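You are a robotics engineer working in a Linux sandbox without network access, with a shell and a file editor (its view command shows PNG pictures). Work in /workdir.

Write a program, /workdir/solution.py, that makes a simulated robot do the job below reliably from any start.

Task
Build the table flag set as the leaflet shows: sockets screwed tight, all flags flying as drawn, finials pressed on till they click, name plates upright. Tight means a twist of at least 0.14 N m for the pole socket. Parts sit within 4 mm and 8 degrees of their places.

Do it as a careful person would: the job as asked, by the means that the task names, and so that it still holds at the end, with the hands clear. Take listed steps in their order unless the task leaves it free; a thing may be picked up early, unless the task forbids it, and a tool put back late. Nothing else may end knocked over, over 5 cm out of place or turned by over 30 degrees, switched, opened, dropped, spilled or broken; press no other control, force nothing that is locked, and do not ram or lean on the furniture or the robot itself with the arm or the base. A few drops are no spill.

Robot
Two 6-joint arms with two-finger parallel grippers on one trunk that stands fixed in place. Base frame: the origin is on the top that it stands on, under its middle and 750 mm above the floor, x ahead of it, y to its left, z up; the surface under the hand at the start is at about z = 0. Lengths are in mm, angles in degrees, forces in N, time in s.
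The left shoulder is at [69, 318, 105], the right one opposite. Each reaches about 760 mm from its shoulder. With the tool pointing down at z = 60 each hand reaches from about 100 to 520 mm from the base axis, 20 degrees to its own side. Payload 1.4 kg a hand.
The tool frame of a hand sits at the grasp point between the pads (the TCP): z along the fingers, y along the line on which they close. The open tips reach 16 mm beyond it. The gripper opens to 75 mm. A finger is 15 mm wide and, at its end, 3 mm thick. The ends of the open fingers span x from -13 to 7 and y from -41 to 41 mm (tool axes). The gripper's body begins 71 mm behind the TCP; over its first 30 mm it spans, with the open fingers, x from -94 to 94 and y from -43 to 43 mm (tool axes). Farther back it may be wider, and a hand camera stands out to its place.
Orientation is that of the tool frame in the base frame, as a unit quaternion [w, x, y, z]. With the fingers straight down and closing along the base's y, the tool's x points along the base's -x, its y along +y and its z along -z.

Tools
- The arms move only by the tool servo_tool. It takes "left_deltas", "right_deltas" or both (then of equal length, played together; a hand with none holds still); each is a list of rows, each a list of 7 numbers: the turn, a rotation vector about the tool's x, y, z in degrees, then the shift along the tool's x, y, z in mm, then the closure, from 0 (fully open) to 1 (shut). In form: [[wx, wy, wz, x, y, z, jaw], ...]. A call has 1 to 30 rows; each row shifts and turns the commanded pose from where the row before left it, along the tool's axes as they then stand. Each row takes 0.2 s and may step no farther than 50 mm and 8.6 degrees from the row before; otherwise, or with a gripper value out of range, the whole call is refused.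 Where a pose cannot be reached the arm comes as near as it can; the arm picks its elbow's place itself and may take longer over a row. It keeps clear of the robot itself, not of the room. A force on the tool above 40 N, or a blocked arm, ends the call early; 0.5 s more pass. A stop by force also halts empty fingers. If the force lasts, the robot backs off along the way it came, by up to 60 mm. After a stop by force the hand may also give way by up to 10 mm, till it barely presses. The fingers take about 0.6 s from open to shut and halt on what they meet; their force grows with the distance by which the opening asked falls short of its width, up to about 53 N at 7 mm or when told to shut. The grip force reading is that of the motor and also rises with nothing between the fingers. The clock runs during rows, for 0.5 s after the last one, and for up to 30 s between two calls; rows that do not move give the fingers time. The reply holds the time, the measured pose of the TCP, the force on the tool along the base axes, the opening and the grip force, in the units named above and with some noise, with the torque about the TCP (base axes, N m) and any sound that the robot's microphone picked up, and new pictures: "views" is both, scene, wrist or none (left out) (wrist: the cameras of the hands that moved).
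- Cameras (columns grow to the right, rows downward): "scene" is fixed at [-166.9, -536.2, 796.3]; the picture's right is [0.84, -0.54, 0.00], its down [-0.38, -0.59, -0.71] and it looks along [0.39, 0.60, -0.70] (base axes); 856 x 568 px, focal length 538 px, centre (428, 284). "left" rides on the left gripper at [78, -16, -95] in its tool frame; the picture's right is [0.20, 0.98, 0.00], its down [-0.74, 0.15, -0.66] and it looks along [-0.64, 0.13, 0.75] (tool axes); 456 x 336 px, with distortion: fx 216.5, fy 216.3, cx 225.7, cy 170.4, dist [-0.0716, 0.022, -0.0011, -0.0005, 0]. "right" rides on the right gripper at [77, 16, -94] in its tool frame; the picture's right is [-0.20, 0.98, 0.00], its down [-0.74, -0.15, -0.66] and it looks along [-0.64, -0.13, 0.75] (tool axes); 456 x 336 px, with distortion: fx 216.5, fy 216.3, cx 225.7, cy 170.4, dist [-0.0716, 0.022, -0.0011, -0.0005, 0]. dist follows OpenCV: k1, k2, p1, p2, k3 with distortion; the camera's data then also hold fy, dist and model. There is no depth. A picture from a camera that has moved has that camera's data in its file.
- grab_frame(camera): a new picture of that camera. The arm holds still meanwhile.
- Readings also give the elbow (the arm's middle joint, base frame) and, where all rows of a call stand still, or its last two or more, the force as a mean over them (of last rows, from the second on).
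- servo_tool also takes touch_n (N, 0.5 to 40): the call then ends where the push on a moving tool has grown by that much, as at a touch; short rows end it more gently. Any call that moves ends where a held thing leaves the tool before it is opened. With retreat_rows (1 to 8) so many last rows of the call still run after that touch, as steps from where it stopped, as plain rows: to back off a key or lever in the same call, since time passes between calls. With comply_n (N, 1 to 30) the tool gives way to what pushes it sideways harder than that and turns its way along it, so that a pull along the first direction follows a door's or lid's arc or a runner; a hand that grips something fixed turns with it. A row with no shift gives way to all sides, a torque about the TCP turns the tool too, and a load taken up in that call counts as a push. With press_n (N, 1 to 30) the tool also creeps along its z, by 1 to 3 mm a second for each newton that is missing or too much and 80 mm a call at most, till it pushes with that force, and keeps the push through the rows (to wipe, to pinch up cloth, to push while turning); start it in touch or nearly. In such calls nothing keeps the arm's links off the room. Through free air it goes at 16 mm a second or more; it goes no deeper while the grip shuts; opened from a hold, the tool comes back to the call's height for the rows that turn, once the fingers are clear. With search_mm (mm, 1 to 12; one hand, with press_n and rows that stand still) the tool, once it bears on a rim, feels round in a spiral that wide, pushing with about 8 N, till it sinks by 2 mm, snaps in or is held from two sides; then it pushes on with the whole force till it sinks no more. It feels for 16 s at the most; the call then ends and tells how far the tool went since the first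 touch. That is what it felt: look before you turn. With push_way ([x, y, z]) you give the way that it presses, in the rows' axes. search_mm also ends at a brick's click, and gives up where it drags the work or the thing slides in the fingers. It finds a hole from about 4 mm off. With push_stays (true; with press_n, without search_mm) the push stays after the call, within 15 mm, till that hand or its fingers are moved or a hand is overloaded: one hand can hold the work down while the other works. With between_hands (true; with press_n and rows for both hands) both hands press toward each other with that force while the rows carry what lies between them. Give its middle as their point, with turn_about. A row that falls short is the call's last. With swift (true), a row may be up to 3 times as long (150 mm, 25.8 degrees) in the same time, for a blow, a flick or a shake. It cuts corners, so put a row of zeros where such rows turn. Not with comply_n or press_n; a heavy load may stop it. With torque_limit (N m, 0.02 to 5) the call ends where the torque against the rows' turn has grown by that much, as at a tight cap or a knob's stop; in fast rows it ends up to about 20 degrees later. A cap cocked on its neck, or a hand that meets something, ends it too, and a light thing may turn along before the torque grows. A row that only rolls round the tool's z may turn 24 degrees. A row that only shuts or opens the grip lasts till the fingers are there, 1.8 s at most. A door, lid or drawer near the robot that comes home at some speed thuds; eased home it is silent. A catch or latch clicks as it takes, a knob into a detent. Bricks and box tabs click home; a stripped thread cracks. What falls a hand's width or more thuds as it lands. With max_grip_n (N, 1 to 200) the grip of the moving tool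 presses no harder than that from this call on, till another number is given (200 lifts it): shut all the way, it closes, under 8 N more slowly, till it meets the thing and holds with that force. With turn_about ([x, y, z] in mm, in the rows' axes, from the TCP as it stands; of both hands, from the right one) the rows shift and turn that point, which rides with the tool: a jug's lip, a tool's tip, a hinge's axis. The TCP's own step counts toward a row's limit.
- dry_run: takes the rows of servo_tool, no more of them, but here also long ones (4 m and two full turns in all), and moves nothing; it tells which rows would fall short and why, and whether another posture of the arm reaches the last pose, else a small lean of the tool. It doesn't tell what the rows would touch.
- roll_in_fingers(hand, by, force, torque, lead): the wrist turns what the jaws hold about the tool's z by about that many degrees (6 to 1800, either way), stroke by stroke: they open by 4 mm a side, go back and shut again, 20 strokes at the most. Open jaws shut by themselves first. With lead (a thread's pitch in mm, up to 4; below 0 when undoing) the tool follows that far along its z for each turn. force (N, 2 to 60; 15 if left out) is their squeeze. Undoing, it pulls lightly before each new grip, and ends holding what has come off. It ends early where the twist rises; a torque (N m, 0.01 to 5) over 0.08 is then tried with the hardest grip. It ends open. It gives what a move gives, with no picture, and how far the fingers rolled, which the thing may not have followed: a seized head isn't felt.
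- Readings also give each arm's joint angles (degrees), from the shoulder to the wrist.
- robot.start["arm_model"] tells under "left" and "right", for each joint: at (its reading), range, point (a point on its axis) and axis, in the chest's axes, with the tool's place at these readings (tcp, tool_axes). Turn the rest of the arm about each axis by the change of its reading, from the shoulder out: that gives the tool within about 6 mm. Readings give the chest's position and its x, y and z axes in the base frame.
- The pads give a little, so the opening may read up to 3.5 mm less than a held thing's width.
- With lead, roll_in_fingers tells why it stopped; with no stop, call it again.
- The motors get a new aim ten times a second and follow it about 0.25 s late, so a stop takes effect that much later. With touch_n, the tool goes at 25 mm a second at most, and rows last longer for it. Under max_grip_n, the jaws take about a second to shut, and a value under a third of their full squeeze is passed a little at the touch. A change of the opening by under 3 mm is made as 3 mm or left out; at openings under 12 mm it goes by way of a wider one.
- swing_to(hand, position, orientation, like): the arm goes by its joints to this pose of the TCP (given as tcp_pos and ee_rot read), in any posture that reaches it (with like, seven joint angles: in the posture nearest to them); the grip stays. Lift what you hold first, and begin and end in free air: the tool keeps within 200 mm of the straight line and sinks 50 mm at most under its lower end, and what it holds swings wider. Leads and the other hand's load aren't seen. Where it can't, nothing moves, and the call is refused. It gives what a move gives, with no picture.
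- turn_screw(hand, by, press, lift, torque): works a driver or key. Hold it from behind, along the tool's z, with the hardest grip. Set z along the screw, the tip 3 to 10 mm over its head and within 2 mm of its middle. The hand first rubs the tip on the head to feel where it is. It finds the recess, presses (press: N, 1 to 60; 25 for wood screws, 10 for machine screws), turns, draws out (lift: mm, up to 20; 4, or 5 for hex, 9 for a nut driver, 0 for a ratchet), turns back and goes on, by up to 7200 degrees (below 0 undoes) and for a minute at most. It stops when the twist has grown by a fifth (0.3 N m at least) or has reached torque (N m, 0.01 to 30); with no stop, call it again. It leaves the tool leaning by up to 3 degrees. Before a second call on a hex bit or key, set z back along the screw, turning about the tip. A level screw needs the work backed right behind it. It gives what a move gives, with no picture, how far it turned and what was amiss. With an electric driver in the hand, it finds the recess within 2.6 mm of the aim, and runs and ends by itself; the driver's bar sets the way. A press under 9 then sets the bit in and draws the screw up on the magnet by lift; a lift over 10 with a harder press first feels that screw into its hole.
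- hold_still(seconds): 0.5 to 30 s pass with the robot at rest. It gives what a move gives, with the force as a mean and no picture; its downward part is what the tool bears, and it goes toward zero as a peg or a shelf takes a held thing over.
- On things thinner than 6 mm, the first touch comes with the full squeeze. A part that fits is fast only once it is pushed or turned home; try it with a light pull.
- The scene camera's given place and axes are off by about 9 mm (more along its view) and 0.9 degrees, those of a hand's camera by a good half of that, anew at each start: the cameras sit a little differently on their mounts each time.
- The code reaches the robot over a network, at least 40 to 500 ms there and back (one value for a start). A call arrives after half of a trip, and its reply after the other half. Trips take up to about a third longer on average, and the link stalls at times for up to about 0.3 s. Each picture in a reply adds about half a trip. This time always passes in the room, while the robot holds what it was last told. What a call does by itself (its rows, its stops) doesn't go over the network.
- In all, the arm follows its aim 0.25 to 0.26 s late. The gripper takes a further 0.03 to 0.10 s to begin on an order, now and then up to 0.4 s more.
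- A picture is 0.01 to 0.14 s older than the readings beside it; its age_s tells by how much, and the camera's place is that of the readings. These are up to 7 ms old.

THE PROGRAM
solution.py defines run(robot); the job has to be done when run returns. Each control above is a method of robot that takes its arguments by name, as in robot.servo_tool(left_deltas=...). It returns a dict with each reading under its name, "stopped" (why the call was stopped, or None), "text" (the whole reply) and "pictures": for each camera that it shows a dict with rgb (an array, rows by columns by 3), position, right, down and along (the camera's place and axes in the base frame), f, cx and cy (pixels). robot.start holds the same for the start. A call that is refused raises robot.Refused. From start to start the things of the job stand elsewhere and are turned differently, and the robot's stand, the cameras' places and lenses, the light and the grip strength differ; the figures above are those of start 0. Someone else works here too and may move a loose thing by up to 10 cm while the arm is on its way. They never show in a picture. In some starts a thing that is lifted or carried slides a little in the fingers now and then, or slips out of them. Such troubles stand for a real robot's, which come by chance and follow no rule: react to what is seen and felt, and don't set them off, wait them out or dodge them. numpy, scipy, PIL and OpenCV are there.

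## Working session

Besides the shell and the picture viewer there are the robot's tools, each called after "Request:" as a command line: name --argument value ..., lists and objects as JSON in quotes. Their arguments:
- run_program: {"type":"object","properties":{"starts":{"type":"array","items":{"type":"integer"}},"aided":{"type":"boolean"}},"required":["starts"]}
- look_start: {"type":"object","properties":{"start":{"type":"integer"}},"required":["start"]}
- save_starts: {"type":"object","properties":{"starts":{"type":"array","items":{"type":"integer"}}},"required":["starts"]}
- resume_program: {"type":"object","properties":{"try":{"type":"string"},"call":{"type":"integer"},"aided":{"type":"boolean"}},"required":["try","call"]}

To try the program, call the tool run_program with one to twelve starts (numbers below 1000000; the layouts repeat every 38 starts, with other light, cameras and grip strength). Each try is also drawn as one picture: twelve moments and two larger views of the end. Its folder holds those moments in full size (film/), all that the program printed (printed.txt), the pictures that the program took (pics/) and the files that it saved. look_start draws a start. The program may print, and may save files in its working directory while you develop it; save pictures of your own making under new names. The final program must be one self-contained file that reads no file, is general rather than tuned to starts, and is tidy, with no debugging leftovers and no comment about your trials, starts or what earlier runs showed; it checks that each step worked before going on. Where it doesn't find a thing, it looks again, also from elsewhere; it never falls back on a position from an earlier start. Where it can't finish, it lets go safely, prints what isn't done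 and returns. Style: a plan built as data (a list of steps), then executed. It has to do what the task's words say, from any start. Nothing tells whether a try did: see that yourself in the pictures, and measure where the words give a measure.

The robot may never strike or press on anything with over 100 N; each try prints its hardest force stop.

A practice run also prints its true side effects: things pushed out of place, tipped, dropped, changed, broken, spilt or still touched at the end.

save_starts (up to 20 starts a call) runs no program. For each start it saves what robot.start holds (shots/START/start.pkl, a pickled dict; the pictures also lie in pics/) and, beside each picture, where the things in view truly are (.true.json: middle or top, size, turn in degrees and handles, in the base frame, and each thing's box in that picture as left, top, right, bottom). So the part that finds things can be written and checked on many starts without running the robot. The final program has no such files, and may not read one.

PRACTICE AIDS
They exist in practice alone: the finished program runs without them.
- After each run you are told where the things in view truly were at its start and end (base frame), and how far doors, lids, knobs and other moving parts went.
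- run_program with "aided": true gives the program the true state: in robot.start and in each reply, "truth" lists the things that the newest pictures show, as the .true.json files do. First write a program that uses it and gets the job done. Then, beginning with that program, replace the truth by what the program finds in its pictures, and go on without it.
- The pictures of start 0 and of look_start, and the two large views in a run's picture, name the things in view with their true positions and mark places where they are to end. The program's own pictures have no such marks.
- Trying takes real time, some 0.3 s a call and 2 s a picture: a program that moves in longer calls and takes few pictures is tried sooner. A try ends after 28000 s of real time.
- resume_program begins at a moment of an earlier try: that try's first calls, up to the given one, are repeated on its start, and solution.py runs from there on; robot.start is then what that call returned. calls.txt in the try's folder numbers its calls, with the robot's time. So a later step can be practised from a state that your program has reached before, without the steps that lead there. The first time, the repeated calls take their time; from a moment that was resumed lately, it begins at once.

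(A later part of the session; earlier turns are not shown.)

```bash
cd /workdir && grep -n "insert(\|arms=\|look_at(.*arm" src/*.py | cut -c1-170; cat src/n_sockets.py src/q_finials.py src/r_plates.py
```

```text
src/i_cell.py:150:    def look_at(self, point, distance, arms=None, skip=(), apart_from=(), square_to=None, elevation=55):
src/m_fitting.py:77:def insert(cell, move, target, rim, capture, probe, watched=False):
src/n_sockets.py:30:    insert(cell, move, cell.base, STUD_TOP + 1.5 - SOCKET_SEATED, (1.4, 1.4), 7)
src/o_poles.py:41:    insert(cell, move, cell.base, SOCKET_DEPTH, (1.3, 1.3), 10, watched=True)
src/p_flags.py:118:    insert(cell, move, Thing(BARE_TOP, seat(cell, STUDS[k], POLE_TOP)), POLE_TOP - COLLAR_TOP, (1.3, 1.3), 10, watched=True)
src/q_finials.py:42:    insert(cell, move, Thing(CLAD_TOP, leaning_top(cell, k)), POLE_TOP - FINIAL_SEATED, (1.2, 1.2), 8, watched=True)
src/r_plates.py:37:    insert(cell, move, cell.base, SLOT_TOP - PLATE_SEATED, (5, 1.3), 6)


# ---------------------------------------------------------------- sockets

ROUND = np.arange(0, 360, 15)
SOCKET_GRIPS = Grips(SOCKET, 17.3, 31, 25, lambda x, height, tilt, depth: ((height - 29) / 7) ** 2 + (tilt / 60) ** 2 + ((depth - 6) / 7) ** 2
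                     + 4 * ramp(height - overhang(90 - np.abs(tilt), depth), 20.5, 14.5),
                     [0], (22, 26, 30, 34), ROUND, np.arange(-135, 136, 7.5), (2, 6, 9.5, 12.5))
SOCKET_END_GRIPS = Grips(SOCKET, 38, 50, 25, lambda x, height, tilt, depth: 2 + ((depth - 6) / 7) ** 2,
                         [0], [0], (0, 180), np.arange(-180, 180, 7.5), (2, 6, 9.5), shift(z=19) @ turn(X, 90))
SOCKET_RESTS = ((SOCKET.rests[0], (0, 8, -8, 15, -15, 22, -22, 28, -28)), (SOCKET.rests[1], LYING_LEANS))
SOCKET_SEATED = 22.0
STROKE_STEP, STROKE_OPENING = 7.5, 36.0
THREAD_TURNS = 5.3
TIGHT = 0.24  # N m, well above what is asked


def socket_errand(cell, socket, k):
    def move(arm, grips, grasps, costs):
        fit = (lean(grasps) > 115) & (grips is SOCKET_GRIPS)
        return cheapest_move(cell, arm, socket, grips, grasps[fit], costs[fit], all_round(seat(cell, STUDS[k], SOCKET_SEATED)), 0, LIFT)

    return Errand(socket, (SOCKET_GRIPS, SOCKET_END_GRIPS), LOW_LIFT, move, SOCKET_RESTS)


def place_socket(cell, k):
    move = fetch(cell, SOCKET, socket_errand, k)
    socket = move.arm.held
    move.goal = seat(cell, STUDS[k], SOCKET_SEATED) @ turn(Z, heading(inverse(cell.base.pose) @ move.goal))
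    insert(cell, move, cell.base, STUD_TOP + 1.5 - SOCKET_SEATED, (1.4, 1.4), 7)
    push(move.arm, 4)
    print("    pushed to", (inverse(seat(cell, STUDS[k], 0)) @ socket.pose)[:3, 3])
    let_go(move.arm)
    socket.pose, cell.mounted[SOCKET, k] = seat(cell, STUDS[k], SOCKET_SEATED + 2), socket
    withdraw(move.arm, 30)


def best_stroke(cell, socket):
    """The arm, and the tool's poses in the socket's frame, for a long clockwise stroke with the tool near upright."""
    choices = []
    for arm, tilt in itertools.product(cell.arms, (0, 12, -12, 25, -25, 40, 55)):
        grasps = turn(Z, np.arange(720, 0, -STROKE_STEP)) @ shift(z=35) @ turn(Y, 180 - tilt) @ shift(2.5, 0, -6)
        tools = socket.pose @ grasps
        costs = reach_costs(arm, tools, 10)
        near = np.isfinite(costs)
        costs[near] += room_costs(cell.space(arm, work_hand(arm, STROKE_OPENING), [socket]), tools[near], 10)
        for rows, first in itertools.product(range(5, 28, 2), range(len(grasps) // 2)):
            choices.append((60 / rows + abs(tilt) / 12 + 0.6 * costs[first:first + rows].mean(), arm, grasps[first:first + rows]))
    cost, arm, grasps = min(choices, key=lambda choice: choice[0])
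    if not np.isfinite(cost):
        raise Trouble("no hand gets round the socket")
    return arm, grasps


def screw_socket(cell, k):
    """Turns the socket stroke by stroke till it seats, and on with the hardest grip till strokes end early at a high twist, again and again."""
    socket = cell.mounted[SOCKET, k]
    arm, grasps = best_stroke(cell, socket)
    print("    stroke", arm.name, len(grasps), 180 - lean(grasps[0]))
    arm.grips, turned, halts, rise = SOCKET_GRIPS, 0, [], 0

    def round_socket(angles):
        return arm.postures(shift(z=rise) @ socket.pose @ turn(Z, -np.asarray(angles)) @ grasps[0])

    cell.go(arm, arm.postures(socket.pose @ grasps[0] @ shift(z=-30)), STROKE_OPENING)
    sight_base(cell, [arm.look()], socket.pose[:3, 3])
    arm.line_up(socket.pose @ grasps[0] @ shift(z=-18), (socket.pose @ grasps[0])[:3, Z], 1.5, 2)
    arm.glide(socket.pose @ grasps[0], 6)
    while True:
        hard = any(halts[-2:]) or turned > THREAD_TURNS * 360
        for _ in range(3):
            arm.settle(round_socket(0))
            arm.set_opening(0, max_grip_n=200 if hard else 20)
            if gripping(arm):
                break
            rise += 4 if arm.width > SOCKET_GRIPS.width else -4  # the pads met the flange, or nothing
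            arm.set_opening(STROKE_OPENING)
            arm.follow(round_socket([0, 0]))
        if not gripping(arm) or turned > (THREAD_TURNS + 2) * 360:
            raise Trouble("the socket doesn't screw onto its stud")
        aims, arm.way = arm.aims_for(round_socket(np.arange(2, 45, 2) if any(halts[-1:]) else STROKE_STEP * np.arange(1, len(grasps))))
        stop = arm.drive(aims, torque_limit=TIGHT if hard else 0.15)
        stroke = wrap(-heading(inverse(socket.pose) @ arm.tool @ inverse(grasps[0])) - 120) + 120
        print(f"    turned {stroke:.0f} stop {bool(stop)} w {arm.width:.1f}", arm.reply[arm.name + "_wrist_torque"], (inverse(socket.pose) @ arm.tool @ inverse(grasps[0]))[:3, 3])
        arm.set_opening(STROKE_OPENING)
        if stop and "torque" not in stop:
            raise Trouble(f"the {arm.name} arm was stopped: {stop}")
        halts.append(bool(stop) * (1 + (hard and stroke < 35) + 2 * (hard and stroke < 16)))
        if sum(halts[-4:]) >= 6:
            break
        turned += max(stroke, 30)
        arm.follow(round_socket(np.linspace(stroke, 0, int(abs(stroke) / 8) + 2)[1:]))
        if len(halts) % 3 == 0:
            sight_base(cell, [arm.look()], socket.pose[:3, 3])
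    socket.pose = seat(cell, STUDS[k], SOCKET_SEATED)
    withdraw(arm, 30)


def fit_socket(cell, k):
    if (SOCKET, k) in cell.mounted:
        check_seat(cell, SOCKET, k)
    else:
        place_socket(cell, k)
    screw_socket(cell, k)


# ---------------------------------------------------------------- finials

FINIAL_GRIPS = Grips(FINIAL, 15.2, 27, 25, lambda x, height, tilt, depth: ((height - 10) / 4) ** 2 + (tilt / 60) ** 2 + ((depth - 7) / 7) ** 2,
                     [0], (7, 9.5, 12), ROUND, np.arange(-135, 136, 7.5), (3, 6, 9.5, 11, 12.5))
FINIAL_END_GRIPS = Grips(FINIAL, 27.5, 40, 10, lambda x, height, tilt, depth: 2 + ((depth - 6) / 7) ** 2,
                         [0], [0], (0, 180), np.arange(-180, 180, 7.5), (6, 9.5, 12), shift(z=13.75) @ turn(X, 90))
FINIAL_RESTS = ((FINIAL.rests[0], (0, 8, -8, 15, -15)), (FINIAL.rests[1], LYING_LEANS))
FINIAL_SEATED = POLE_TOP - 9
PRESSES = (9, 15, 20, 24, 27, 30, 33)


def lowest_tip(grasps, width):
    """How low the fingers reach beside the part that they hold, in its frame."""
    tips = moved_balls(grasps, gripper_balls(1, width)[:2 * len(FINGER_BALLS)])
    return np.where(length(tips[..., :2]) < width / 2 + 4, tips[..., 2] - tips[..., 3], 99).min(-1)


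def leaning_top(cell, k):
    """Where a pole's top is to be expected: the weight of the cloth tips it a little in its socket."""
    return seat(cell, STUDS[k], POLE_TOP) @ shift(x=3.5)


def finial_errand(cell, finial, k):
    goals = all_round(leaning_top(cell, k) @ shift(z=FINIAL_SEATED - POLE_TOP))

    def move(arm, grips, grasps, costs):
        fit = (lean(grasps) > 100) & (lowest_tip(grasps, grips.width) > -2) & (grips is FINIAL_GRIPS)
        return cheapest_move(cell, arm, finial, grips, grasps[fit], costs[fit], goals, 0, LIFT, force=27)

    return Errand(finial, (FINIAL_GRIPS,), LOW_LIFT, move, FINIAL_RESTS)


def press_finial(cell, k):
    """Puts a finial on a pole and presses ever harder till it is heard to click."""
    if (FINIAL, k) in cell.mounted:
        return
    move = fetch(cell, FINIAL, finial_errand, k)
    arm, finial = move.arm, move.arm.held
    arm.heard = ""
    insert(cell, move, Thing(CLAD_TOP, leaning_top(cell, k)), POLE_TOP - FINIAL_SEATED, (1.2, 1.2), 8, watched=True)
    arm.set_opening(0, max_grip_n=200)
    entered = arm.tool[:3, 3]
    for force in PRESSES:
        if "snap" in arm.heard or length(arm.tool[:3, 3] - entered) > 16:
            break
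        push(arm, force)
        print("    press", force, arm.tool[:3, 3] - entered, arm.force, arm.width, arm.heard)
    push(arm, 0)
    if "snap" not in arm.heard:
        arm.glide(shift(z=20) @ arm.tool, 4)
        raise Trouble("the finial doesn't click")
    arm.settle(arm.solve(pose(arm.tool[:3, :3], entered - 2.5 * UP)))
    let_go(arm)
    finial.pose, cell.mounted[FINIAL, k] = leaning_top(cell, k) @ shift(z=FINIAL_SEATED - POLE_TOP), finial
    withdraw(arm)


# ---------------------------------------------------------------- name plates

PLATE_GRIPS = Grips(PLATES[0], 3.8, 18, 45, lambda x, height, tilt, depth: (x / 25) ** 2 + (tilt / 50) ** 2,
                    (-28, -14, 0, 14, 28), [25], (0, 180), np.arange(-80, 81, 10), [8])
PLATE_SEATED = 22.0
DIP = 7.0  # degrees by which a plate's first corner goes ahead
LEVELLING = ((4.5, DIP), (4, 4), (3, 1), (2, -1, 2), (2, -1, -2), (1, 0))  # mm along the slot, degrees of dip and of yaw


def plate_errand(cell, plate, k):
    back, half_turn = grid((0, 3, 5.5, 8, 11), (0, 180))
    goals = seat(cell, SLOTS[k], SLOT_TOP) @ turn(X, back) @ shift(z=PLATE_SEATED - SLOT_TOP) @ turn(Z, half_turn)

    def move(arm, grips, grasps, costs):
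        return cheapest_move(cell, arm, plate, grips, grasps, costs, goals, (back / 6) ** 2, LIFT)

    return Errand(plate, (PLATE_GRIPS,), LIFT, move)


def stand_plate(cell, k):
    """Dips one corner of a name plate into its slot, slides it to the slot's end, and lowers the other corner."""
    if (PLATES[k], k) in cell.mounted:
        return check_seat(cell, PLATES[k], k)
    plate = cell.all(PLATES[k])[0]
    if not next_move(cell, plate_errand(cell, plate, k), plate, 0):
        fly_flag(cell, 2 * k, 15, 50)  # its cloth may be in the hand's way; the last step swings it home
    move = fetch(cell, PLATES[k], plate_errand, k)
    arm, level = move.arm, inverse(cell.base.pose) @ move.goal
    corner = np.sign((arm.grasp @ arm.build.camera)[X, 3]) * np.array([45, 0, 0])

    def dipped(along, angle, yaw=0):
        return cell.base.pose @ level @ shift(*corner + along * unit(corner)) @ turn(Z, yaw) @ turn(Y, np.sign(corner[X]) * angle) @ shift(*-corner)

    move.goal = dipped(-8, DIP)
    insert(cell, move, cell.base, SLOT_TOP - PLATE_SEATED, (5, 1.3), 6)
    level = level @ shift(y=carry(inverse(dipped(0, 0)) @ plate.pose, [corner])[0, Y])
    arm.glide(dipped(4.5, DIP) @ arm.grasp, 3)
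    for stop in LEVELLING:
        push(arm, 7, dipped(*stop) @ arm.grasp, max_grip_n=20)
        print("    pushed to", stop, offset(arm.tool, dipped(0, 0) @ arm.grasp), arm.width)
    if arm.tool[2, 3] > (dipped(0, 0) @ arm.grasp)[2, 3] + 3:
        raise Trouble(f"the {plate.kind.name} doesn't go down into its slot")
    push(arm, 0)
    let_go(arm)
    plate.pose, cell.mounted[plate.kind, k] = seat(cell, SLOTS[k], PLATE_SEATED), plate
    withdraw(arm)
    check_seat(cell, plate.kind, k, arm.look())
```

```bash
cd /workdir && cat > e4.py <<'E'
from ed import *
between('m_fitting','def insert(cell','def push(arm','''class Insertion:
    """Feels the held part into a hole or onto a pin of the target, whose rim lies that high above the move's goal.

    capture is how far off the part may be along the target's x and y, and probe how far below the rim it is sent."""

    def __init__(self, cell, move, target, rim, capture, probe):
        self.cell, self.arm, self.part, self.target, self.capture, self.probe = cell, move.arm, move.arm.held, target, np.array(capture), probe
        self.at_rim, self.aside = inverse(target.pose) @ move.goal @ shift(z=rim), np.zeros(2)

    def tool(self, height):
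        return self.target.pose @ shift(*self.aside, height) @ self.at_rim @ self.arm.grasp

    def place(self, T=None):
        """Where the part, or another pose, is from the part's place on the rim."""
        return (inverse(self.target.pose) @ (self.part.pose if T is None else T))[:3, 3] - self.at_rim[:3, 3]

    def line_up(self, height, tries):
        return self.arm.line_up(self.tool(height), -UP, 0.45 * self.capture.min(), tries, inverse(self.arm.grasp)[:3, 3])

    def sight_base(self, views):
        sight_base(self.cell, views, (self.target.pose @ self.at_rim)[:3, 3])

    def arrive(self):
        self.cell.go(self.arm, self.arm.postures(self.tool(HOVER + 14)))
        if self.target is self.cell.base:
            self.sight_base([check_grip(self.arm)])

    def take_sight(self, helped):
        """Looks where the target lies under the part, and gives the line of sight.

        If help is asked for, or the hand's own camera looks too flatly, the other hand looks on from the side."""
        cell, arm, target, on_base = self.cell, self.arm, self.target, self.target is self.cell.base
        self.line_up(HOVER + 4 * (not on_base), 1)
        views = [check_grip(arm)]
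        sight_line = self.place(views[0].camera)
        for _ in range(2):
            views += side_views(cell, arm, views) if helped or not on_base or unit(sight_line)[Z] < 0.5 else []
            if len(views) > 1:
                fit_grasp(arm, views)
                arm.taken = arm.grasp
            if on_base:
                self.sight_base(views)
            if on_base or sight_top(target, views, self.part):
                break
        if not on_base and not target.support > 0.5:
            cell.lost.add(min(cell.all(POLE), key=lambda pole: pole.distance(target.pose[None, :3, 3])))
            raise Trouble("the top of the pole is not to be seen")
        return UP if len(views) > 1 else sight_line

    def peck(self):
        """Lowers the part, shaking it a little if it stands on the rim, and tells whether it went in."""
        arm, probe, above = self.arm, self.probe, self.place()
        arm.glide(shift(z=-above[Z] - probe) @ arm.tool, 3)
        first = self.place()
        if self.place()[Z] > -0.55 * probe:
            arm.servo(arm.aim + SHAKE)
        if -0.15 * probe > self.place()[Z] > -0.55 * probe:
            push(arm, 4)
        print("    peck", self.aside, "above", above, "reached", first, self.place(), arm.force)
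        return self.place()[Z] < -0.55 * probe and length(self.place()[:2] / (self.capture + 6)) < 1

    def run(self):
        arm = self.arm
        self.arrive()
        for series in range(4):
            self.aside, misses = np.zeros(2), []
            arm.renew_aim(120)
            sight_line = self.take_sight(series > 0)
            for _ in range(2 + series if self.target is self.cell.base else 1 + series // 2):
                self.aside = likeliest_spot(misses, self.capture, sight_line)
                if self.line_up(HOVER, 4) > 3:
                    arm.stale = np.inf
                else:
                    misses.append(self.place()[:2])
                    if self.peck():
                        return
                arm.glide(shift(z=HOVER + 9 - self.place()[Z]) @ arm.tool, 5)
                if arm.stale == np.inf:
                    break
        raise Trouble(f"the {self.part.kind.name} doesn't find its seat")


''')
sub('n_sockets','insert(cell, move, cell.base, STUD_TOP + 1.5 - SOCKET_SEATED, (1.4, 1.4), 7)','Insertion(cell, move, cell.base, STUD_TOP + 1.5 - SOCKET_SEATED, (1.4, 1.4), 7).run()')
sub('p_flags','insert(cell, move, Thing(BARE_TOP, seat(cell, STUDS[k], POLE_TOP)), POLE_TOP - COLLAR_TOP, (1.3, 1.3), 10, watched=True)','Insertion(cell, move, Thing(BARE_TOP, seat(cell, STUDS[k], POLE_TOP)), POLE_TOP - COLLAR_TOP, (1.3, 1.3), 10).run()')
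sub('q_finials','insert(cell, move, Thing(CLAD_TOP, leaning_top(cell, k)), POLE_TOP - FINIAL_SEATED, (1.2, 1.2), 8, watched=True)','Insertion(cell, move, Thing(CLAD_TOP, leaning_top(cell, k)), POLE_TOP - FINIAL_SEATED, (1.2, 1.2), 8).run()')
sub('r_plates','insert(cell, move, cell.base, SLOT_TOP - PLATE_SEATED, (5, 1.3), 6)','Insertion(cell, move, cell.base, SLOT_TOP - PLATE_SEATED, (5, 1.3), 6).run()')

between('i_cell','    def look_at(self','def table_gains','''    def look_at(self, point, distance, skip=(), apart_from=(), square_to=None, elevation=55, rate=None):
        """A picture of a point from about that distance, from another side than some views, or square to one.

        rate(arm, postures) gives further costs."""
        choices = []
        for arm in [arm for arm in self.arms if arm is not self.busy]:
            count = 6000 if rate else 1500
            swing = np.degrees(np.arctan2(*(point - arm.build.root[:3, 3])[1::-1]))
            pitch, tip, roll, out, across, farther = self.rng.uniform((75, -65, -110, -75, -25, 0.85), (205, 65, 110, -35, 25, 1.5), (count, 6)).T
            tools = turn(Z, swing) @ turn(Y, pitch) @ turn(X, tip) @ turn(Z, roll)
            eye = arm.build.camera[:3, 3]
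            ways = unit(np.column_stack([out, across * 0.6, np.full(count, 45.0)]) + (45, 0, 0) - eye)
            rays = np.einsum("nij,nj->ni", tools[:, :3, :3], ways)
            eyes = point - rays * distance * farther[:, None]
            tools[:, :3, 3] = eyes - tools[:, :3, :3] @ eye
            postures = arm.solve(tools)
            costs = (np.abs(postures - arm.joints).max(1) / 60 + 3 * np.abs(farther - 1)
                     + np.abs(np.degrees(np.arcsin(-rays[:, 2])) - elevation) / 25)
            for view in apart_from:
                costs += 4 * ramp(rays @ unit(point - view.camera[:3, 3]), 0.6, 1)
            if square_to is not None:
                costs += 6 * (rays @ unit(point - square_to.camera[:3, 3])) ** 2
            good = np.flatnonzero((arm.leeway(postures) > 3) & self.sight_lines(eyes, point, skip))
            if rate and len(good):
                costs[good] += rate(arm, postures[good])
            good = cheap_first(good, costs[good], 250)[0]
            if len(good):
                good = good[self.space(arm, None if arm.held else arm.hand(OPENING)).clearance(postures[good]) > TRAVEL_MARGIN]
            choices += [(costs[k], arm, postures[k]) for k in good[:2]]
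        for _, arm, posture in sorted(choices, key=lambda choice: choice[0]):
            try:
                self.go(arm, posture, None if arm.held else OPENING)
                return arm.look()
            except Trouble as trouble:
                print(trouble)
        raise Trouble("no camera gets to see the place")


''')
sub('j_moves','''def cheap_first(items, costs, most):
    order = np.argsort(costs)[:min(most, np.isfinite(costs).sum())]
    return items[order], costs[order]


''','')
sub('g_planning','def gap_to_things(','''def cheap_first(items, costs, most):
    order = np.argsort(costs)[:min(most, np.isfinite(costs).sum())]
    return items[order], costs[order]


def gap_to_things(''')

sub('l_handling','''    fit_grasp(arm, [view])
    return view
''','''    if thing.kind is not POLE:  # the camera looks along a pole, and can't tell how it leans
        fit_grasp(arm, [view])
    return view
''')

between('o_poles','def place_pole(','','''def changes(view, other, pixels):
    """How surely the view differs from another from the same place at these pixels."""
    here, there = (np.float32(sample(cv2.blur(each.rgb, (2, 2), anchor=(0, 0)), pixels - 0.5)) for each in (view, other))
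    return ramp(length(here - there) / (length(here) + 60), 0.035, 0.13)


def along_poles(view, poles, heights, out, up=0):
    """The pixels at some heights of each of the poles, and so far to the side of its axis."""
    points = poles[:, None, :3, 3] + (heights + up)[:, None] * poles[:, None, :3, Z]
    return view.pixels(points + out * unit(np.cross(poles[:, None, :3, Z], points - view.camera[:3, 3])))


def pole_marks(view, empty, poles, heights):
    """How much it looks as if each of the poles passed these heights in a view, and not in the empty one; about 1 at best."""
    def edge(rgb, side):
        inner, outer, above, below = (np.float32(sample(rgb, along_poles(view, poles, heights, side * out, up)))
                                      for out, up in ((3.3, 0), (4.5, 0), (3.3, 0.6), (3.3, -0.6)))
        slope = np.maximum(length(inner - outer) - length(above - below), 0)
        return slope / (slope + 0.06 * (length(inner) + 60))

    inside, outside = (np.mean([changes(view, empty, along_poles(view, poles, heights, out)) for out in outs], 0)
                       for outs in ((-3, -1.5, 0, 1.5, 3), (-6, -4.8, 4.8, 6)))
    edges = sum(edge(view.rgb, side) - 0.7 * edge(empty.rgb, side) for side in (1, -1)) / 2
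    return (0.7 * (inside - outside) + 0.6 * edges) * sample(view.open, along_poles(view, poles, heights, 0)) / 255


def foot_marks(view, empty, pole, slides):
    """For each slide of a pole along itself, how well its foot then ends what has changed in a view."""
    heights = slides - 3.3 * np.tan(np.arcsin(unit(view.camera[:3, 3] - pole[:3, 3]) @ pole[:3, Z]))
    changed = np.sort([changes(view, empty, along_poles(view, pole[None], heights, out))[0] for out in (-2.8, -1.4, 0, 1.4, 2.8)], 0)[2:].mean(0)
    return np.cumsum(((changed - 0.45) * sample(view.open, along_poles(view, pole[None], heights, 0))[0] / 255)[::-1])[::-1]


class PoleInsertion(Insertion):
    """A pole may swing in the fingers, which its own camera doesn't show. So the other hand watches it along the closing line,
    and tells it from the background by a first picture in which it stands aside."""

    def __init__(self, cell, move, k):
        super().__init__(cell, move, cell.base, SOCKET_DEPTH, (1.3, 1.3), 10)
        self.socket, self.empty, self.tool_aside = cell.mounted[SOCKET, k], None, None

    def posture_aside(self):
        arm, tool = self.arm, self.tool(HOVER + 14)
        postures = arm.solve(shift(*np.outer(unit(np.cross(tool[:3, Y], UP)), (-20, 20, -13, 13))) @ tool)
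        return postures[np.minimum(arm.leeway(postures), self.cell.space(arm).clearance(np.nan_to_num(postures))).clip(None, (9, 9, 4, 4)).argmax()]

    def arrive(self):
        self.cell.go(self.arm, self.posture_aside())
        self.sight_base([check_grip(self.arm)])

    def watch_costs(self, watcher, postures):
        """What it costs to look askew to the closing line, or to miss stretches of the pole; the holding hand needs its room."""
        tools, marks = watcher.frames(postures)[:, 6], carry(self.socket.pose, np.outer((8, 25, 42, 52, 62, 74, 130), UP))
        eye, points = watcher.build.camera[:3, 3], carry(inverse(tools), marks)
        hidden = (np.abs(to_pixels(carry(inverse(watcher.build.camera), points)) - CENTRE) > (225, 165)).any(-1)
        for solid, T in gripper_pieces(np.eye(4), OPENING - 8):
            hidden |= solid.entry(carry(inverse(T), [eye])[0], points - eye) < 1
        square = (unit((carry(tools, [eye])[:, 0] - marks[0]) * (1, 1, 0)) @ self.arm.tool[:3, Y]) ** 2
        costs = np.where((square > 0.35) & ~hidden[:, 1:4].any(1), 5 * (1 - square) + hidden.sum(1), np.inf)
        for height in (HOVER, -SOCKET_DEPTH):
            rated = cheap_first(np.arange(len(costs)), costs, 300)[0]
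            space = self.cell.space(watcher, watcher.hand(OPENING), beside=self.arm.postures(self.tool(height)))
            costs[np.setdiff1d(np.arange(len(costs)), rated[space.clearance(postures[rated]) > 10] if len(rated) else [])] = np.inf
        return costs

    def side_view(self):
        """A new picture from the watching hand and the empty one, both placed by where they show the socket."""
        view, socket = self.cell.other(self.arm).look(), self.socket.pose
        across = np.column_stack(grid(*[np.arange(-18, 18.1, 1.5)] * 2)) @ view.camera[:3, :2].T
        starts = shift(*across.T) @ socket
        fits = [fit_outline(SOCKET.drawn, start, [self.empty], (3, 3, 3, 0.05, 0.05, 0.05), reaches=(4, 3, 2))
                for start in (socket, starts[(agreement(SOCKET, starts, [self.empty], 2) - length(across) / 200).argmax()])]
        fit = max(fits, key=lambda fit: fit.support + agreement(SOCKET, fit.pose[None], [self.empty])[0])
        print(f"    socket from the side {fit.support:.2f}", fit.pose[:3, 3] - socket[:3, 3], "way", unit(view.camera[:3, 3] - socket[:3, 3]) @ self.arm.tool[:3, :3])
        if fit.support < 0.45:
            raise Trouble("the socket doesn't show from the side")
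        view.camera = self.empty.camera
        return [each.moved(socket @ inverse(fit.pose), 0.2) for each in (view, self.empty)]

    def seen_pole(self, view, empty):
        """The pose, swung and shifted between the pads, at which a side view shows the held pole."""
        arm, known = self.arm, self.part.pose
        pads = carry(arm.grasp, [(-2, 0, 7)])[0, Z]
        out, swing = grid(np.arange(-24, 24.1, 0.4), np.arange(-22, 22.1))
        at_pads = out + pads * np.radians(swing)
        out, swing, at_pads = (each[np.abs(at_pads) < 12] for each in (out, swing, at_pads))
        ways = np.block([[unit(np.cross(arm.tool[:3, Y], known[:3, Z])), 0, 0, 0], [0, 0, 0, arm.tool[:3, Y]]])
        heights = np.arange(max(7, 7 - self.place()[Z]), 150, 2.0)
        heights = heights[np.abs(heights - pads) > 9]
        weights = np.interp(heights, (40, 90), (1, 0.4))
        scores = pole_marks(view, empty, nudge(known, np.column_stack([out, swing]) @ ways), heights) @ weights - (at_pads / 6) ** 2 - (swing / 10) ** 2
        belief = np.exp(2 * (scores - scores.max())) * (np.abs(out - out[scores.argmax()]) < 2)
        found = np.average([out, swing], 1, belief)
        print(f"    pole from the side {scores.max():.1f} / {scores[np.abs(out - found[0]) > 4].max():.1f}", found)
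        if scores.max() < 4:
            raise Trouble("the pole doesn't show from the side")
        return nudge(known, found @ ways)

    def measure(self):
        """Sets the pole to where both hands see it over its socket, and tells how far that moves its foot."""
        arm, before, slides = self.arm, self.part.pose, np.arange(-15, 25, 0.5)
        self.sight_base([check_grip(arm)])
        view, empty = self.side_view()
        pole = self.seen_pole(view, empty)
        marks = foot_marks(view, empty, pole, slides) + foot_marks(empty, view, self.tool_aside @ inverse(arm.tool) @ pole, slides)
        self.part.pose = twist(untwist(pole @ shift(z=slides[(marks - (slides / 5) ** 2 / 2).argmax()])))
        arm.taken = arm.grasp = twist(untwist(inverse(self.part.pose) @ arm.tool))
        print("    pole measured", offset(self.part.pose, before), self.place())
        return length(offset(self.part.pose, before) * (1, 1, 0.4, 0.6, 0.6, 0))

    def take_sight(self, helped):
        cell, arm = self.cell, self.arm
        for first in (not helped, False):
            try:
                cell.busy = arm
                if not first:
                    arm.glide(arm.frames(self.posture_aside())[6], 6)
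                self.tool_aside = arm.tool
                self.empty = cell.look_at(self.socket.at(0, 0, 50), 175, skip=[self.part, self.socket], elevation=22, rate=self.watch_costs)
                for height in (HOVER + 10, HOVER + 1, HOVER + 1, HOVER + 1):
                    self.line_up(height, 2)
                    if self.measure() < 1.2 and height < HOVER + 10:
                        break
                return unit((arm.tool[:3, Y] @ cell.base.pose[:3, :3]) * (1, 1, 0)) + UP
            except Trouble as trouble:
                print(trouble)
            finally:
                cell.busy = None
        self.empty = None
        fit_grasp(arm, [arm.look()])
        return super().take_sight(True)

    def astray(self):
        """How far the pole passes from the middle of the socket's mouth."""
        pole = self.seen_pole(*self.side_view()) if self.empty else self.part.pose
        astray = carry(inverse(pole), [self.socket.at(0, 0, SOCKET.size[Z])])[0, :2]
        print("    pole astray", astray)
        return length(astray)

    def peck(self):
        return super().peck() and self.astray() < 6.5


def place_pole(cell, k):
    if (POLE, k) in cell.mounted:
        return check_seat(cell, POLE, k)
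    move = fetch(cell, POLE, pole_errand, k)
    arm, pole, insertion = move.arm, move.arm.held, PoleInsertion(cell, move, k)
    insertion.run()
    lower(arm, seat(cell, STUDS[k], POLE_SEATED), SOCKET_DEPTH, 9)
    insertion.sight_base([check_grip(arm)])
    if insertion.astray() > 6.5:
        raise Trouble("the pole stands beside its socket")
    let_go(arm)
    pole.pose, cell.mounted[POLE, k] = seat(cell, STUDS[k], POLE_SEATED), pole
    withdraw(arm)
    check_seat(cell, POLE, k, arm.look())
''')
E
python e4.py && python build.py && sed -n 20,103p src/a_geometry.py
```

```text
# ---------------------------------------------------------------- poses
# Poses are 4 x 4 matrices, in mm and degrees; these helpers also take stacks of them.

def pose(rotation=np.eye(3), position=(0, 0, 0)):
    rotation, position = np.asarray(rotation, float), np.asarray(position, float)
    out = np.zeros(np.broadcast_shapes(rotation.shape[:-2], position.shape[:-1]) + (4, 4))
    out[..., :3, :3], out[..., :3, 3], out[..., 3, 3] = rotation, position, 1
    return out


def shift(x=0.0, y=0.0, z=0.0):
    return pose(position=np.stack(np.broadcast_arrays(x, y, z), -1))


def turn(axis, degrees):
    angle = np.radians(degrees)
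    i, j = (axis + 1) % 3, (axis + 2) % 3
    out = np.zeros(np.shape(angle) + (4, 4))
    out[..., i, i] = out[..., j, j] = np.cos(angle)
    out[..., j, i], out[..., i, j] = np.sin(angle), -np.sin(angle)
    out[..., axis, axis] = out[..., 3, 3] = 1
    return out


def twist(vector):
    """The pose made of a shift and a rotation vector."""
    vector = np.asarray(vector, float)
    turns = Rotation.from_rotvec(vector[..., 3:].reshape(-1, 3), degrees=True).as_matrix()
    return pose(turns.reshape(vector.shape[:-1] + (3, 3)), vector[..., :3])


def untwist(T):
    return np.concatenate([T[..., :3, 3], Rotation.from_matrix(T[..., :3, :3]).as_rotvec(degrees=True)], -1)


def inverse(T):
    back = np.swapaxes(T[..., :3, :3], -1, -2)
    return pose(back, -(back @ T[..., :3, 3:])[..., 0])


def carry(T, points):
    """Points of a pose's own frame, in the frame that the pose is given in."""
    return np.asarray(points, float) @ np.swapaxes(T[..., :3, :3], -1, -2) + T[..., None, :3, 3]


def nudge(T, vector):
    """The pose shifted along the outer axes and turned about them, round its own origin."""
    step = twist(vector)
    return pose(step[..., :3, :3] @ T[..., :3, :3], T[..., :3, 3] + step[..., :3, 3])


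def offset(T, origin):
    """The nudge that leads from origin to T."""
    return untwist(pose(T[..., :3, :3] @ np.swapaxes(origin[..., :3, :3], -1, -2), T[..., :3, 3] - origin[..., :3, 3]))


def length(vector):
    return np.linalg.norm(vector, axis=-1)


def unit(vector):
    return vector / np.maximum(length(vector), 1e-9)[..., None]


def wrap(degrees):
    return (degrees + 180) % 360 - 180


def heading(T, axis=X):
    return np.degrees(np.arctan2(T[..., 1, axis], T[..., 0, axis]))


def lean(T):
    """The angle between a pose's z and the vertical."""
    return np.degrees(np.arccos(np.clip(T[..., 2, 2], -1, 1)))


def grid(*axes):
    """Every combination of the given values, as one flat array per axis."""
    return [a.ravel() for a in np.meshgrid(*axes, indexing="ij")]
```

```bash
cd /workdir && cat > e5.py <<'E'
from ed import *
between('o_poles','        fits = [fit_outline(SOCKET.drawn, start, [self.empty]','    def seen_pole(','''        fits = [fit_outline(SOCKET.drawn, start, [view], (3, 3, 3, 0.05, 0.05, 0.05), self.part.pieces(), (4, 3, 2))
                for start in (socket, starts[(agreement(SOCKET, starts, [view], 2) - length(across) / 200).argmax()])]
        fit = max(fits, key=lambda fit: fit.support + agreement(SOCKET, fit.pose[None], [view])[0])
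        print(f"    socket from the side {fit.support:.2f}", fit.pose[:3, 3] - socket[:3, 3], "way", unit(view.camera[:3, 3] - socket[:3, 3]) @ self.arm.tool[:3, :3])
        if fit.support < 0.45:
            raise Trouble("the socket doesn't show from the side")
        self.empty.camera = view.camera
        return [each.moved(socket @ inverse(fit.pose), 0.2) for each in (view, self.empty)]

''')
E
python e5.py; cat src/c_colours.py | sed -n 10,30p; cat > fake.py <<'E'
# a kinematic stand-in for the robot (no contacts), to try code paths offline from a checkpoint
import build; build.build((),'S.py')
from off import *
import S,copy
RGB={'mahogany':(95,50,40),'brass':(170,125,35),'steel':(135,135,138),'wood':(185,155,105),'pale':(200,200,195),'sleeve':(200,200,195),'red':(170,25,25),'blue':(25,45,130),'black':(20,20,20),'grey':(105,110,115),'grip':(45,45,45),None:(150,130,100)}
class Fake:
    class Refused(Exception): pass
    def __init__(s,cell):
        s.cell=cell; s.n=0; s.clock=0; s.rng=np.random.default_rng(0); s.shots=[]; s.slide=None
        s.world=[Thing(t.kind,t.pose.copy()) for t in cell.things[3:] if t is not UNSEEN and t.kind.name!='leaflet']
        s.cmd={a.name:links(a.stated_root,a.aim)[6] for a in cell.arms}; s.q={a.name:a.read.copy() for a in cell.arms}; s.way={a.name:a.way.copy() for a in cell.arms}
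        s.w={a.name:a.width for a in cell.arms}; s.held={a.name:None for a in cell.arms}; s.err={a.name:np.eye(4) for a in cell.arms}; s.faces={}
        cell.robot=s
        for a in cell.arms:
            a.robot=s
            if a.held: t=min(s.world,key=lambda t:np.abs(t.pose-a.held.pose).sum()); s.held[a.name]=(t,inverse(s.tool(a))@t.pose)
    def tool(s,a): return s.err[a.name]@a.frames(a.build.true_joints(s.q[a.name],s.way[a.name]))[6]
    def reply(s,**k):
        r=dict(clock=s.clock,stopped=None,text='',heard='snap',**k); s.n+=1
        for a in s.cell.arms:
            q,m,n=s.q[a.name],-a.side,a.name
            r.update({n+'_joint angles':[m*q[0],q[1],0,q[2],q[3],m*q[4]+90,m*q[5]],n+'_tcp_pos':links(a.stated_root,q)[6,:3,3],n+'_gripper_width':s.w[n],n+'_wrist_force':[0,0,0],n+'_wrist_torque':[0,0,0],n+'_grasp_force':0})
        return r
    def move(s,a):
        n=a.name; aim=solve_joints(a.stated_root,s.cmd[n]); assert np.isfinite(aim).all(); f=friction(aim); new=np.clip(s.q[n],aim-f,aim+f)
        s.way[n]=np.clip(s.way[n]+(new-s.q[n])/.15,-1,1); s.q[n]=new
        if s.held[n]: s.held[n][0].pose=s.tool(a)@s.held[n][1]
    def dry_run(s,**k): return dict(text='')
    def swing_to(s,hand,position,orientation,like):
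        a=next(a for a in s.cell.arms if a.name==hand); s.cmd[hand]=pose(Rotation.from_quat(np.roll(orientation,-1)).as_matrix(),position); s.move(a); s.clock+=1.5; return s.reply()
    def servo_tool(s,views=None,**k):
        a=next(a for a in s.cell.arms if a.name+'_deltas' in k); n=a.name; rows=k[n+'_deltas']; s.clock+=.2*len(rows)+.9
        for row in rows:
            s.cmd[n]=twist(untwist(s.cmd[n]@twist(row[3:6]+row[:3]))); s.move(a); w=75*(1-row[6])
            if w==0 and not s.held[n] and s.w[n]>1:
                pad=carry(s.tool(a),[(-2,0,8)]); t=min((t for t in s.world if t.kind in PARTS),key=lambda t:t.distance(pad)[0])
                if t.distance(pad)[0]<3:
                    at=inverse(s.tool(a))@t.pose
                    if s.slide is not None: at=shift(-2,0,7)@twist(s.slide)@shift(2,0,-7)@at
                    s.held[n]=(t,at); s.w[n]=a.grips.width if 0 else {POLE:7.1,SOCKET:17,FINIAL:14.5}.get(t.kind,3.5 if t.kind in PLATES else 14)
            if w>0: s.held[n]=None
            if not s.held[n]: s.w[n]=w
        return s.reply(pictures={n:s.picture(a)} if views else {})
    def picture(s,a):
        cam=inverse(s.tool(a)@a.build.camera); im=np.full((336*2,456*2,3),160,np.uint8); items=[p for t in s.world for p in t.pieces()]
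        for b in s.cell.arms: items+=gripper_pieces(s.tool(b),s.w[b.name])
        def order(p): mid=carry(p[1],[p[0].middle])[0]; return -length(carry(cam,[mid])[0])-1000*(p[0].radius>95 and p[0].high[2]<25)
        for solid,T in sorted(items,key=order):
            if solid is PALM: continue
            if id(solid) not in s.faces: h=ConvexHull(solid.corners); s.faces[id(solid)]=(h.simplices,h.equations[:,:3])
            tri,nor=s.faces[id(solid)]; c=carry(cam@T,solid.corners); nc=nor@(cam@T)[:3,:3].T; nw=nor@T[:3,:3].T
            for t,n1,n2 in zip(tri,nc,nw):
                p=c[t]
                if n1@p[0]<0 and p[:,2].max()>21:
                    if p[:,2].min()<20: p=clip_near(p)
                    u=(p[:,:2]/p[:,2:]*216.5+(225.7,170.4))*2+.5
                    cv2.fillConvexPoly(im,cv2.convexHull(np.round(u*8).astype(np.int32)),[float(x*(.85+.25*n2@(.5,.4,.75))) for x in RGB[solid.colour]],cv2.LINE_8,3)
        im=cv2.GaussianBlur(cv2.resize(im,(456,336),interpolation=cv2.INTER_AREA),(0,0),.7)/a.gains+s.rng.normal(0,2.5,(336,456,3))
        s.shots.append(np.clip(im,0,255).astype(np.uint8)); return dict(rgb=s.shots[-1],f=216.5,cx=225.7,cy=170.4)
def start(run,ck):
    cell=load(run,ck); return cell,Fake(cell)
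E
cat > t67.py <<'E'
from fake import *
import sys
cell,R=start(sys.argv[1],int(sys.argv[2])); R.slide=np.array([2,0,4,0,9,0.]); R.err['right']=shift(3,-5,2)
t=time.time(); place_pole(cell,int(sys.argv[3])); print(R.clock,time.time()-t)
p=min((t for t in R.world if t.kind is POLE),key=lambda t:length(t.pose[:3,3]-seat(cell,STUDS[int(sys.argv[3])],36)[:3,3])); print(offset(p.pose,seat(cell,STUDS[int(sys.argv[3])],36))[:3],lean(p.pose))
from mont import mont
cv2.imwrite('v/a.png',mont([cv2.resize(i[::-1,::-1,::-1],(304,224)) for i in R.shots[4:12]],4))
E
python t67.py 040_start69 408 0 | grep -v "line up" | cut -c1-170
```

```text
# Each range is given as (too low, low enough, high enough, too high).
ANY = (-2, -1, 998, 999)
COLOURS = {
    "grip": (ANY, (0.2, 0.26, 0.42, 0.48), (-2, -1, 60, 95)),
    "black": (ANY, (0.15, 0.21, 0.4, 0.46), (-2, -1, 50, 75)),
    "brass": ((0.285, 0.315, 0.42, 0.45), (-2, -1, 0.165, 0.215), (15, 30, 998, 999)),
    "wood": ((0.318, 0.333, 0.362, 0.378), (0.18, 0.21, 0.275, 0.305), (45, 75, 998, 999)),
    "mahogany": ((0.25, 0.275, 0.312, 0.328), (0.13, 0.17, 0.26, 0.295), (20, 35, 125, 160)),
    "red": ((-2, -1, 0.225, 0.27), (-2, -1, 0.25, 0.29), (25, 45, 998, 999)),
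    "blue": ((0.22, 0.25, 0.34, 0.37), (0.38, 0.44, 998, 999), (25, 45, 998, 999)),
    "pale": ((0.305, 0.322, 0.35, 0.365), (0.265, 0.3, 0.36, 0.39), (55, 85, 998, 999)),
}


def likeness(rgb, colour):
    """How well balanced RGB values go with a material, from 0 to 1."""
    red, green, blue = (rgb[..., k] + 1 for k in range(3))
    total, result = red + green + blue, 1
    for value, (none, low, high, over) in zip((green / total, blue / total, np.maximum(np.maximum(red, green), blue)), COLOURS[colour]):
        result = result * ramp(value, none, low) * ramp(value, over, high)
    return result
    pole scores 0.91 0.91 (known 0.91 0.91), 0.9 mm from where it was, lean 0
    move: left cost 0.0 w 7.7 grasp at [-3.6 -1.  69.5] tilt 60 goal [330.9 142.7  37. ] lean 0
    confirmed 0.93 0.93 [-0.2 -0.1  0.3  0.   0.  -1.3]
    pole board seen 0.91 1.00 [-0.4  0.2  0.1] [-0.  -0.1 -0. ]
    pick miss [ 0. -0.  0. -0. -0. -0.]
    pole board seen 0.78 0.98 [-0.3  0.1  0.2] [-0.  -0.1  0. ]
    move: left cost 0.0 w 7.7 grasp at [-3.6 -1.  69.5] tilt 60 goal [330.9 142.7  37. ] lean 0
    base seen 0.00 nan [ 0. -0. -1.] [ 0.  0. -0.]
    base seen 0.25 1.00 [-0.2  0.  -0.6] [0.  0.  0.2]
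    socket from the side 0.94 [-1.8  2.4 -0.3] way [ 0.3  0.9 -0.4]
    pole from the side 25.0 / 14.2 [-14.5   8.9]
    pole measured [12.1  7.1 -2.3  4.8 -7.5 -0.2] [-7.4 13.1 11. ]
    base seen 0.25 1.00 [-0.   0.   0.4] [-0.1 -0.  -0.1]
    socket from the side 0.96 [-1.7  2.1 -0.5] way [ 0.3  0.9 -0.4]
    pole from the side 29.5 / 16.1 [-0.4  0. ]
    pole measured [ 0.3  0.2  0.5  0.  -0.   0. ] [-0.1  0.4  4.2]
    peck [0. 0.] above [-0. -0.  3.] reached [ -0.4   0.2 -10. ] [ -0.4   0.2 -10. ] [0 0 0]
    socket from the side 0.95 [-1.6  2.  -0.3] way [ 0.3  0.9 -0.4]
    pole from the side 24.5 / 14.9 [ 0.2 -0. ]
    pole astray [-0.2 -0.3]
    lower -1.96939983289397 [  0.   -0.1 -16.    0.1   0.   -0.1] [0 0 0] 0 7.1
    base seen 0.10 1.00 [ 0.  -0.1 -0.2] [ 0.1  0.  -0.1]
    socket from the side 0.95 [-1.8  2.3 -0.4] way [ 0.3  0.9 -0.4]
    pole from the side 18.8 / 11.6 [-0.2 -0. ]
    pole astray [-0.6 -0.5]
    base seen 0.24 0.85 [0.2 0.2 0.4] [ 0. -0.  0.]
    base seen 0.30 0.80 [-2.4  4.1 -1.4] [ 0.   0.  -0.2]
    seat support 0.96
    in seat? pole -0.8134805050978997 [-0.7  0.3 -0.8]
90.69999999999999 4.856966018676758
[ 0.5  0.9 -0.6] 0.07161710702874124
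```

```bash
cd /workdir && cat > t68.py <<'E'
from fake import *
import sys,glob,re,io,contextlib
jobs=[]
for f in sorted(glob.glob('runs/0[34][067]_start*/out.txt')):
    if not re.search('03[67]|040',f): continue
    seen=set()
    for l in open(f):
        m=re.match(r'== ck (\d+) .* stand the (\w+) pole',l)
        if m and m[2] not in seen: seen.add(m[2]); jobs.append((f.split('/')[1],int(m[1]),('China','office','Germany').index(m[2])))
part=int(sys.argv[1]); rng=np.random.default_rng(part)
for run,ck,k in jobs[part::2]:
    cell,R=start(run,ck); R.slide=np.array([rng.normal(0,2),0,rng.normal(0,3),0,rng.normal(0,5),0.]); R.err['right']=shift(*rng.normal(0,3,3))
    out=io.StringIO(); msg=''
    with contextlib.redirect_stdout(out):
        try: place_pole(cell,k)
        except Trouble as t: msg=str(t)
    o=out.getvalue(); ways=[abs(float(m.split()[1])) for m in re.findall(r'way \[(.*?)\]',o)[:1]]
    p=min((t for t in R.world if t.kind is POLE),key=lambda t:length(t.pose[:3,3]-seat(cell,STUDS[k],36)[:3,3])); e=length(offset(p.pose,seat(cell,STUDS[k],36))[:2])
    odd=[l for l in o.split('\n') if l and not l.startswith(' ')]
    if msg or odd or e>2.2 or not ways or ways[0]<.7: print(run[:3],run[-2:],ck,k,ways,f'err {e:.1f} t {R.clock:.0f}',msg,odd,flush=True)
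print('done',len(jobs[part::2]))
E
(OMP_NUM_THREADS=1 python t68.py 0 > v/o0.txt 2>&1 & sleep 3; OMP_NUM_THREADS=1 python t68.py 1 > v/o1.txt 2>&1; wait); cat v/o0.txt v/o1.txt | cut -c1-200
```

```text
Traceback (most recent call last):
  File "/workdir/t68.py", line 15, in <module>
    try: place_pole(cell,k)
         ~~~~~~~~~~^^^^^^^^
  File "/workdir/S.py", line 2831, in place_pole
    move = fetch(cell, POLE, pole_errand, k)
  File "/workdir/S.py", line 2329, in fetch
    errand = easiest(cell, [errand_for(cell, thing, k) for thing in cell.loose(kind)])
  File "/workdir/S.py", line 2262, in easiest
    return min(errands, key=cost) if len(errands) > 1 else errands[0]
           ~~~^^^^^^^^^^^^^^^^^^^
  File "/workdir/S.py", line 2258, in cost
    move = next_move(cell, errand, errand.thing, len(errand.rests))
  File "/workdir/S.py", line 2240, in next_move
    options = holds(cell, errand, thing)
  File "/workdir/S.py", line 2207, in holds
    options = [(arm, grips, *pick_options(cell, arm, thing, grips, rise, [errand.thing])) for arm in cell.arms for grips in errand.grips]
                             ~~~~~~~~~~~~^^^^^^^^^^^^^^^^^^^^^^^^^^^^^^^^^^^^^^^^^^^^^^^
  File "/workdir/S.py", line 1709, in pick_options
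    alive, costs = cheap_first(alive, costs + room_costs(cell.space(arm, hand, [thing, *skip]), tools[alive], rise), 400)
                                                         ~~~~~~~~~~^^^^^^^^^^^^^^^^^^^^^^^^^^^
  File "/workdir/S.py", line 1454, in space
    things = [thing for thing in self.things + self.zones if thing not in (*skip, *arm.load(), *other.load())]
                                               ^^^^^^^^^^
AttributeError: 'Cell' object has no attribute 'zones'
Traceback (most recent call last):
  File "/workdir/t68.py", line 15, in <module>
    try: place_pole(cell,k)
         ~~~~~~~~~~^^^^^^^^
  File "/workdir/S.py", line 2831, in place_pole
    move = fetch(cell, POLE, pole_errand, k)
  File "/workdir/S.py", line 2329, in fetch
    errand = easiest(cell, [errand_for(cell, thing, k) for thing in cell.loose(kind)])
  File "/workdir/S.py", line 2262, in easiest
    return min(errands, key=cost) if len(errands) > 1 else errands[0]
           ~~~^^^^^^^^^^^^^^^^^^^
  File "/workdir/S.py", line 2258, in cost
    move = next_move(cell, errand, errand.thing, len(errand.rests))
  File "/workdir/S.py", line 2240, in next_move
    options = holds(cell, errand, thing)
  File "/workdir/S.py", line 2207, in holds
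    options = [(arm, grips, *pick_options(cell, arm, thing, grips, rise, [errand.thing])) for arm in cell.arms for grips in errand.grips]
                             ~~~~~~~~~~~~^^^^^^^^^^^^^^^^^^^^^^^^^^^^^^^^^^^^^^^^^^^^^^^
  File "/workdir/S.py", line 1709, in pick_options
    alive, costs = cheap_first(alive, costs + room_costs(cell.space(arm, hand, [thing, *skip]), tools[alive], rise), 400)
                                                         ~~~~~~~~~~^^^^^^^^^^^^^^^^^^^^^^^^^^^
  File "/workdir/S.py", line 1454, in space
    things = [thing for thing in self.things + self.zones if thing not in (*skip, *arm.load(), *other.load())]
                                               ^^^^^^^^^^
AttributeError: 'Cell' object has no attribute 'zones'
```

```bash
cd /workdir && sed -i "s/    cell.busy=None$/    cell.busy=None; cell.zones=[]; cell.lost=getattr(cell,'lost',set()); cell.troubles=getattr(cell,'troubles',0)/" off.py && (OMP_NUM_THREADS=1 python t68.py 0 > v/o0.txt 2>&1 & sleep 3; OMP_NUM_THREADS=1 python t68.py 1 > v/o1.txt 2>&1; wait); tail -n 30 v/o0.txt v/o1.txt | cut -c1-200
```

```text
==> v/o0.txt <==
         ~~~~~~~~~~^^^^^^^^
  File "/workdir/S.py", line 2831, in place_pole
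    move = fetch(cell, POLE, pole_errand, k)
  File "/workdir/S.py", line 2329, in fetch
    errand = easiest(cell, [errand_for(cell, thing, k) for thing in cell.loose(kind)])
  File "/workdir/S.py", line 2262, in easiest
    return min(errands, key=cost) if len(errands) > 1 else errands[0]
           ~~~^^^^^^^^^^^^^^^^^^^
  File "/workdir/S.py", line 2258, in cost
    move = next_move(cell, errand, errand.thing, len(errand.rests))
  File "/workdir/S.py", line 2240, in next_move
    options = holds(cell, errand, thing)
  File "/workdir/S.py", line 2207, in holds
    options = [(arm, grips, *pick_options(cell, arm, thing, grips, rise, [errand.thing])) for arm in cell.arms for grips in errand.grips]
                             ~~~~~~~~~~~~^^^^^^^^^^^^^^^^^^^^^^^^^^^^^^^^^^^^^^^^^^^^^^^
  File "/workdir/S.py", line 1709, in pick_options
    alive, costs = cheap_first(alive, costs + room_costs(cell.space(arm, hand, [thing, *skip]), tools[alive], rise), 400)
                                              ~~~~~~~~~~^^^^^^^^^^^^^^^^^^^^^^^^^^^^^^^^^^^^^^^^^^^^^^^^^^^^^^^^^^^
  File "/workdir/S.py", line 1691, in room_costs
    room = space.clearance(np.nan_to_num(space.arm.solve(T[alive])))
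  File "/workdir/S.py", line 1063, in clearance
    return self.gaps(q).min(1)
           ~~~~~~~~~^^^
  File "/workdir/S.py", line 1050, in gaps
    return np.concatenate([self.gaps(part) for part in np.array_split(q, len(q) // 300 + 1)])
                           ~~~~~~~~~^^^^^^
  File "/workdir/S.py", line 1059, in gaps
    shunned = [2 * (length((q - posture) * JOINT_WEIGHTS) - 10) for posture in self.arm.shunned]
                                                                               ^^^^^^^^^^^^^^^^
AttributeError: 'Arm' object has no attribute 'shunned'

==> v/o1.txt <==
         ~~~~~~~~~~^^^^^^^^
  File "/workdir/S.py", line 2831, in place_pole
    move = fetch(cell, POLE, pole_errand, k)
  File "/workdir/S.py", line 2329, in fetch
    errand = easiest(cell, [errand_for(cell, thing, k) for thing in cell.loose(kind)])
  File "/workdir/S.py", line 2262, in easiest
    return min(errands, key=cost) if len(errands) > 1 else errands[0]
           ~~~^^^^^^^^^^^^^^^^^^^
  File "/workdir/S.py", line 2258, in cost
    move = next_move(cell, errand, errand.thing, len(errand.rests))
  File "/workdir/S.py", line 2240, in next_move
    options = holds(cell, errand, thing)
  File "/workdir/S.py", line 2207, in holds
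    options = [(arm, grips, *pick_options(cell, arm, thing, grips, rise, [errand.thing])) for arm in cell.arms for grips in errand.grips]
                             ~~~~~~~~~~~~^^^^^^^^^^^^^^^^^^^^^^^^^^^^^^^^^^^^^^^^^^^^^^^
  File "/workdir/S.py", line 1709, in pick_options
    alive, costs = cheap_first(alive, costs + room_costs(cell.space(arm, hand, [thing, *skip]), tools[alive], rise), 400)
                                              ~~~~~~~~~~^^^^^^^^^^^^^^^^^^^^^^^^^^^^^^^^^^^^^^^^^^^^^^^^^^^^^^^^^^^
  File "/workdir/S.py", line 1691, in room_costs
    room = space.clearance(np.nan_to_num(space.arm.solve(T[alive])))
  File "/workdir/S.py", line 1063, in clearance
    return self.gaps(q).min(1)
           ~~~~~~~~~^^^
  File "/workdir/S.py", line 1050, in gaps
    return np.concatenate([self.gaps(part) for part in np.array_split(q, len(q) // 300 + 1)])
                           ~~~~~~~~~^^^^^^
  File "/workdir/S.py", line 1059, in gaps
    shunned = [2 * (length((q - posture) * JOINT_WEIGHTS) - 10) for posture in self.arm.shunned]
                                                                               ^^^^^^^^^^^^^^^^
AttributeError: 'Arm' object has no attribute 'shunned'
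```

```bash
cd /workdir && sed -i "s/a.riders=getattr(a,'riders',{})$/a.riders=getattr(a,'riders',{}); a.shunned=getattr(a,'shunned',[]); a.heard=''; a.arrived=getattr(a,'arrived',None)/" off.py && (OMP_NUM_THREADS=1 python t68.py 0 > v/o0.txt 2>&1 & sleep 3; OMP_NUM_THREADS=1 python t68.py 1 > v/o1.txt 2>&1; wait); for f in v/o0.txt v/o1.txt; do grep -v "^ " $f | tail -n 22 | cut -c1-200; done
```

```text
Traceback (most recent call last):
AttributeError: 'Arm' object has no attribute 'stale'. Did you mean: 'settle'?
Traceback (most recent call last):
AttributeError: 'Arm' object has no attribute 'stale'. Did you mean: 'settle'?
```

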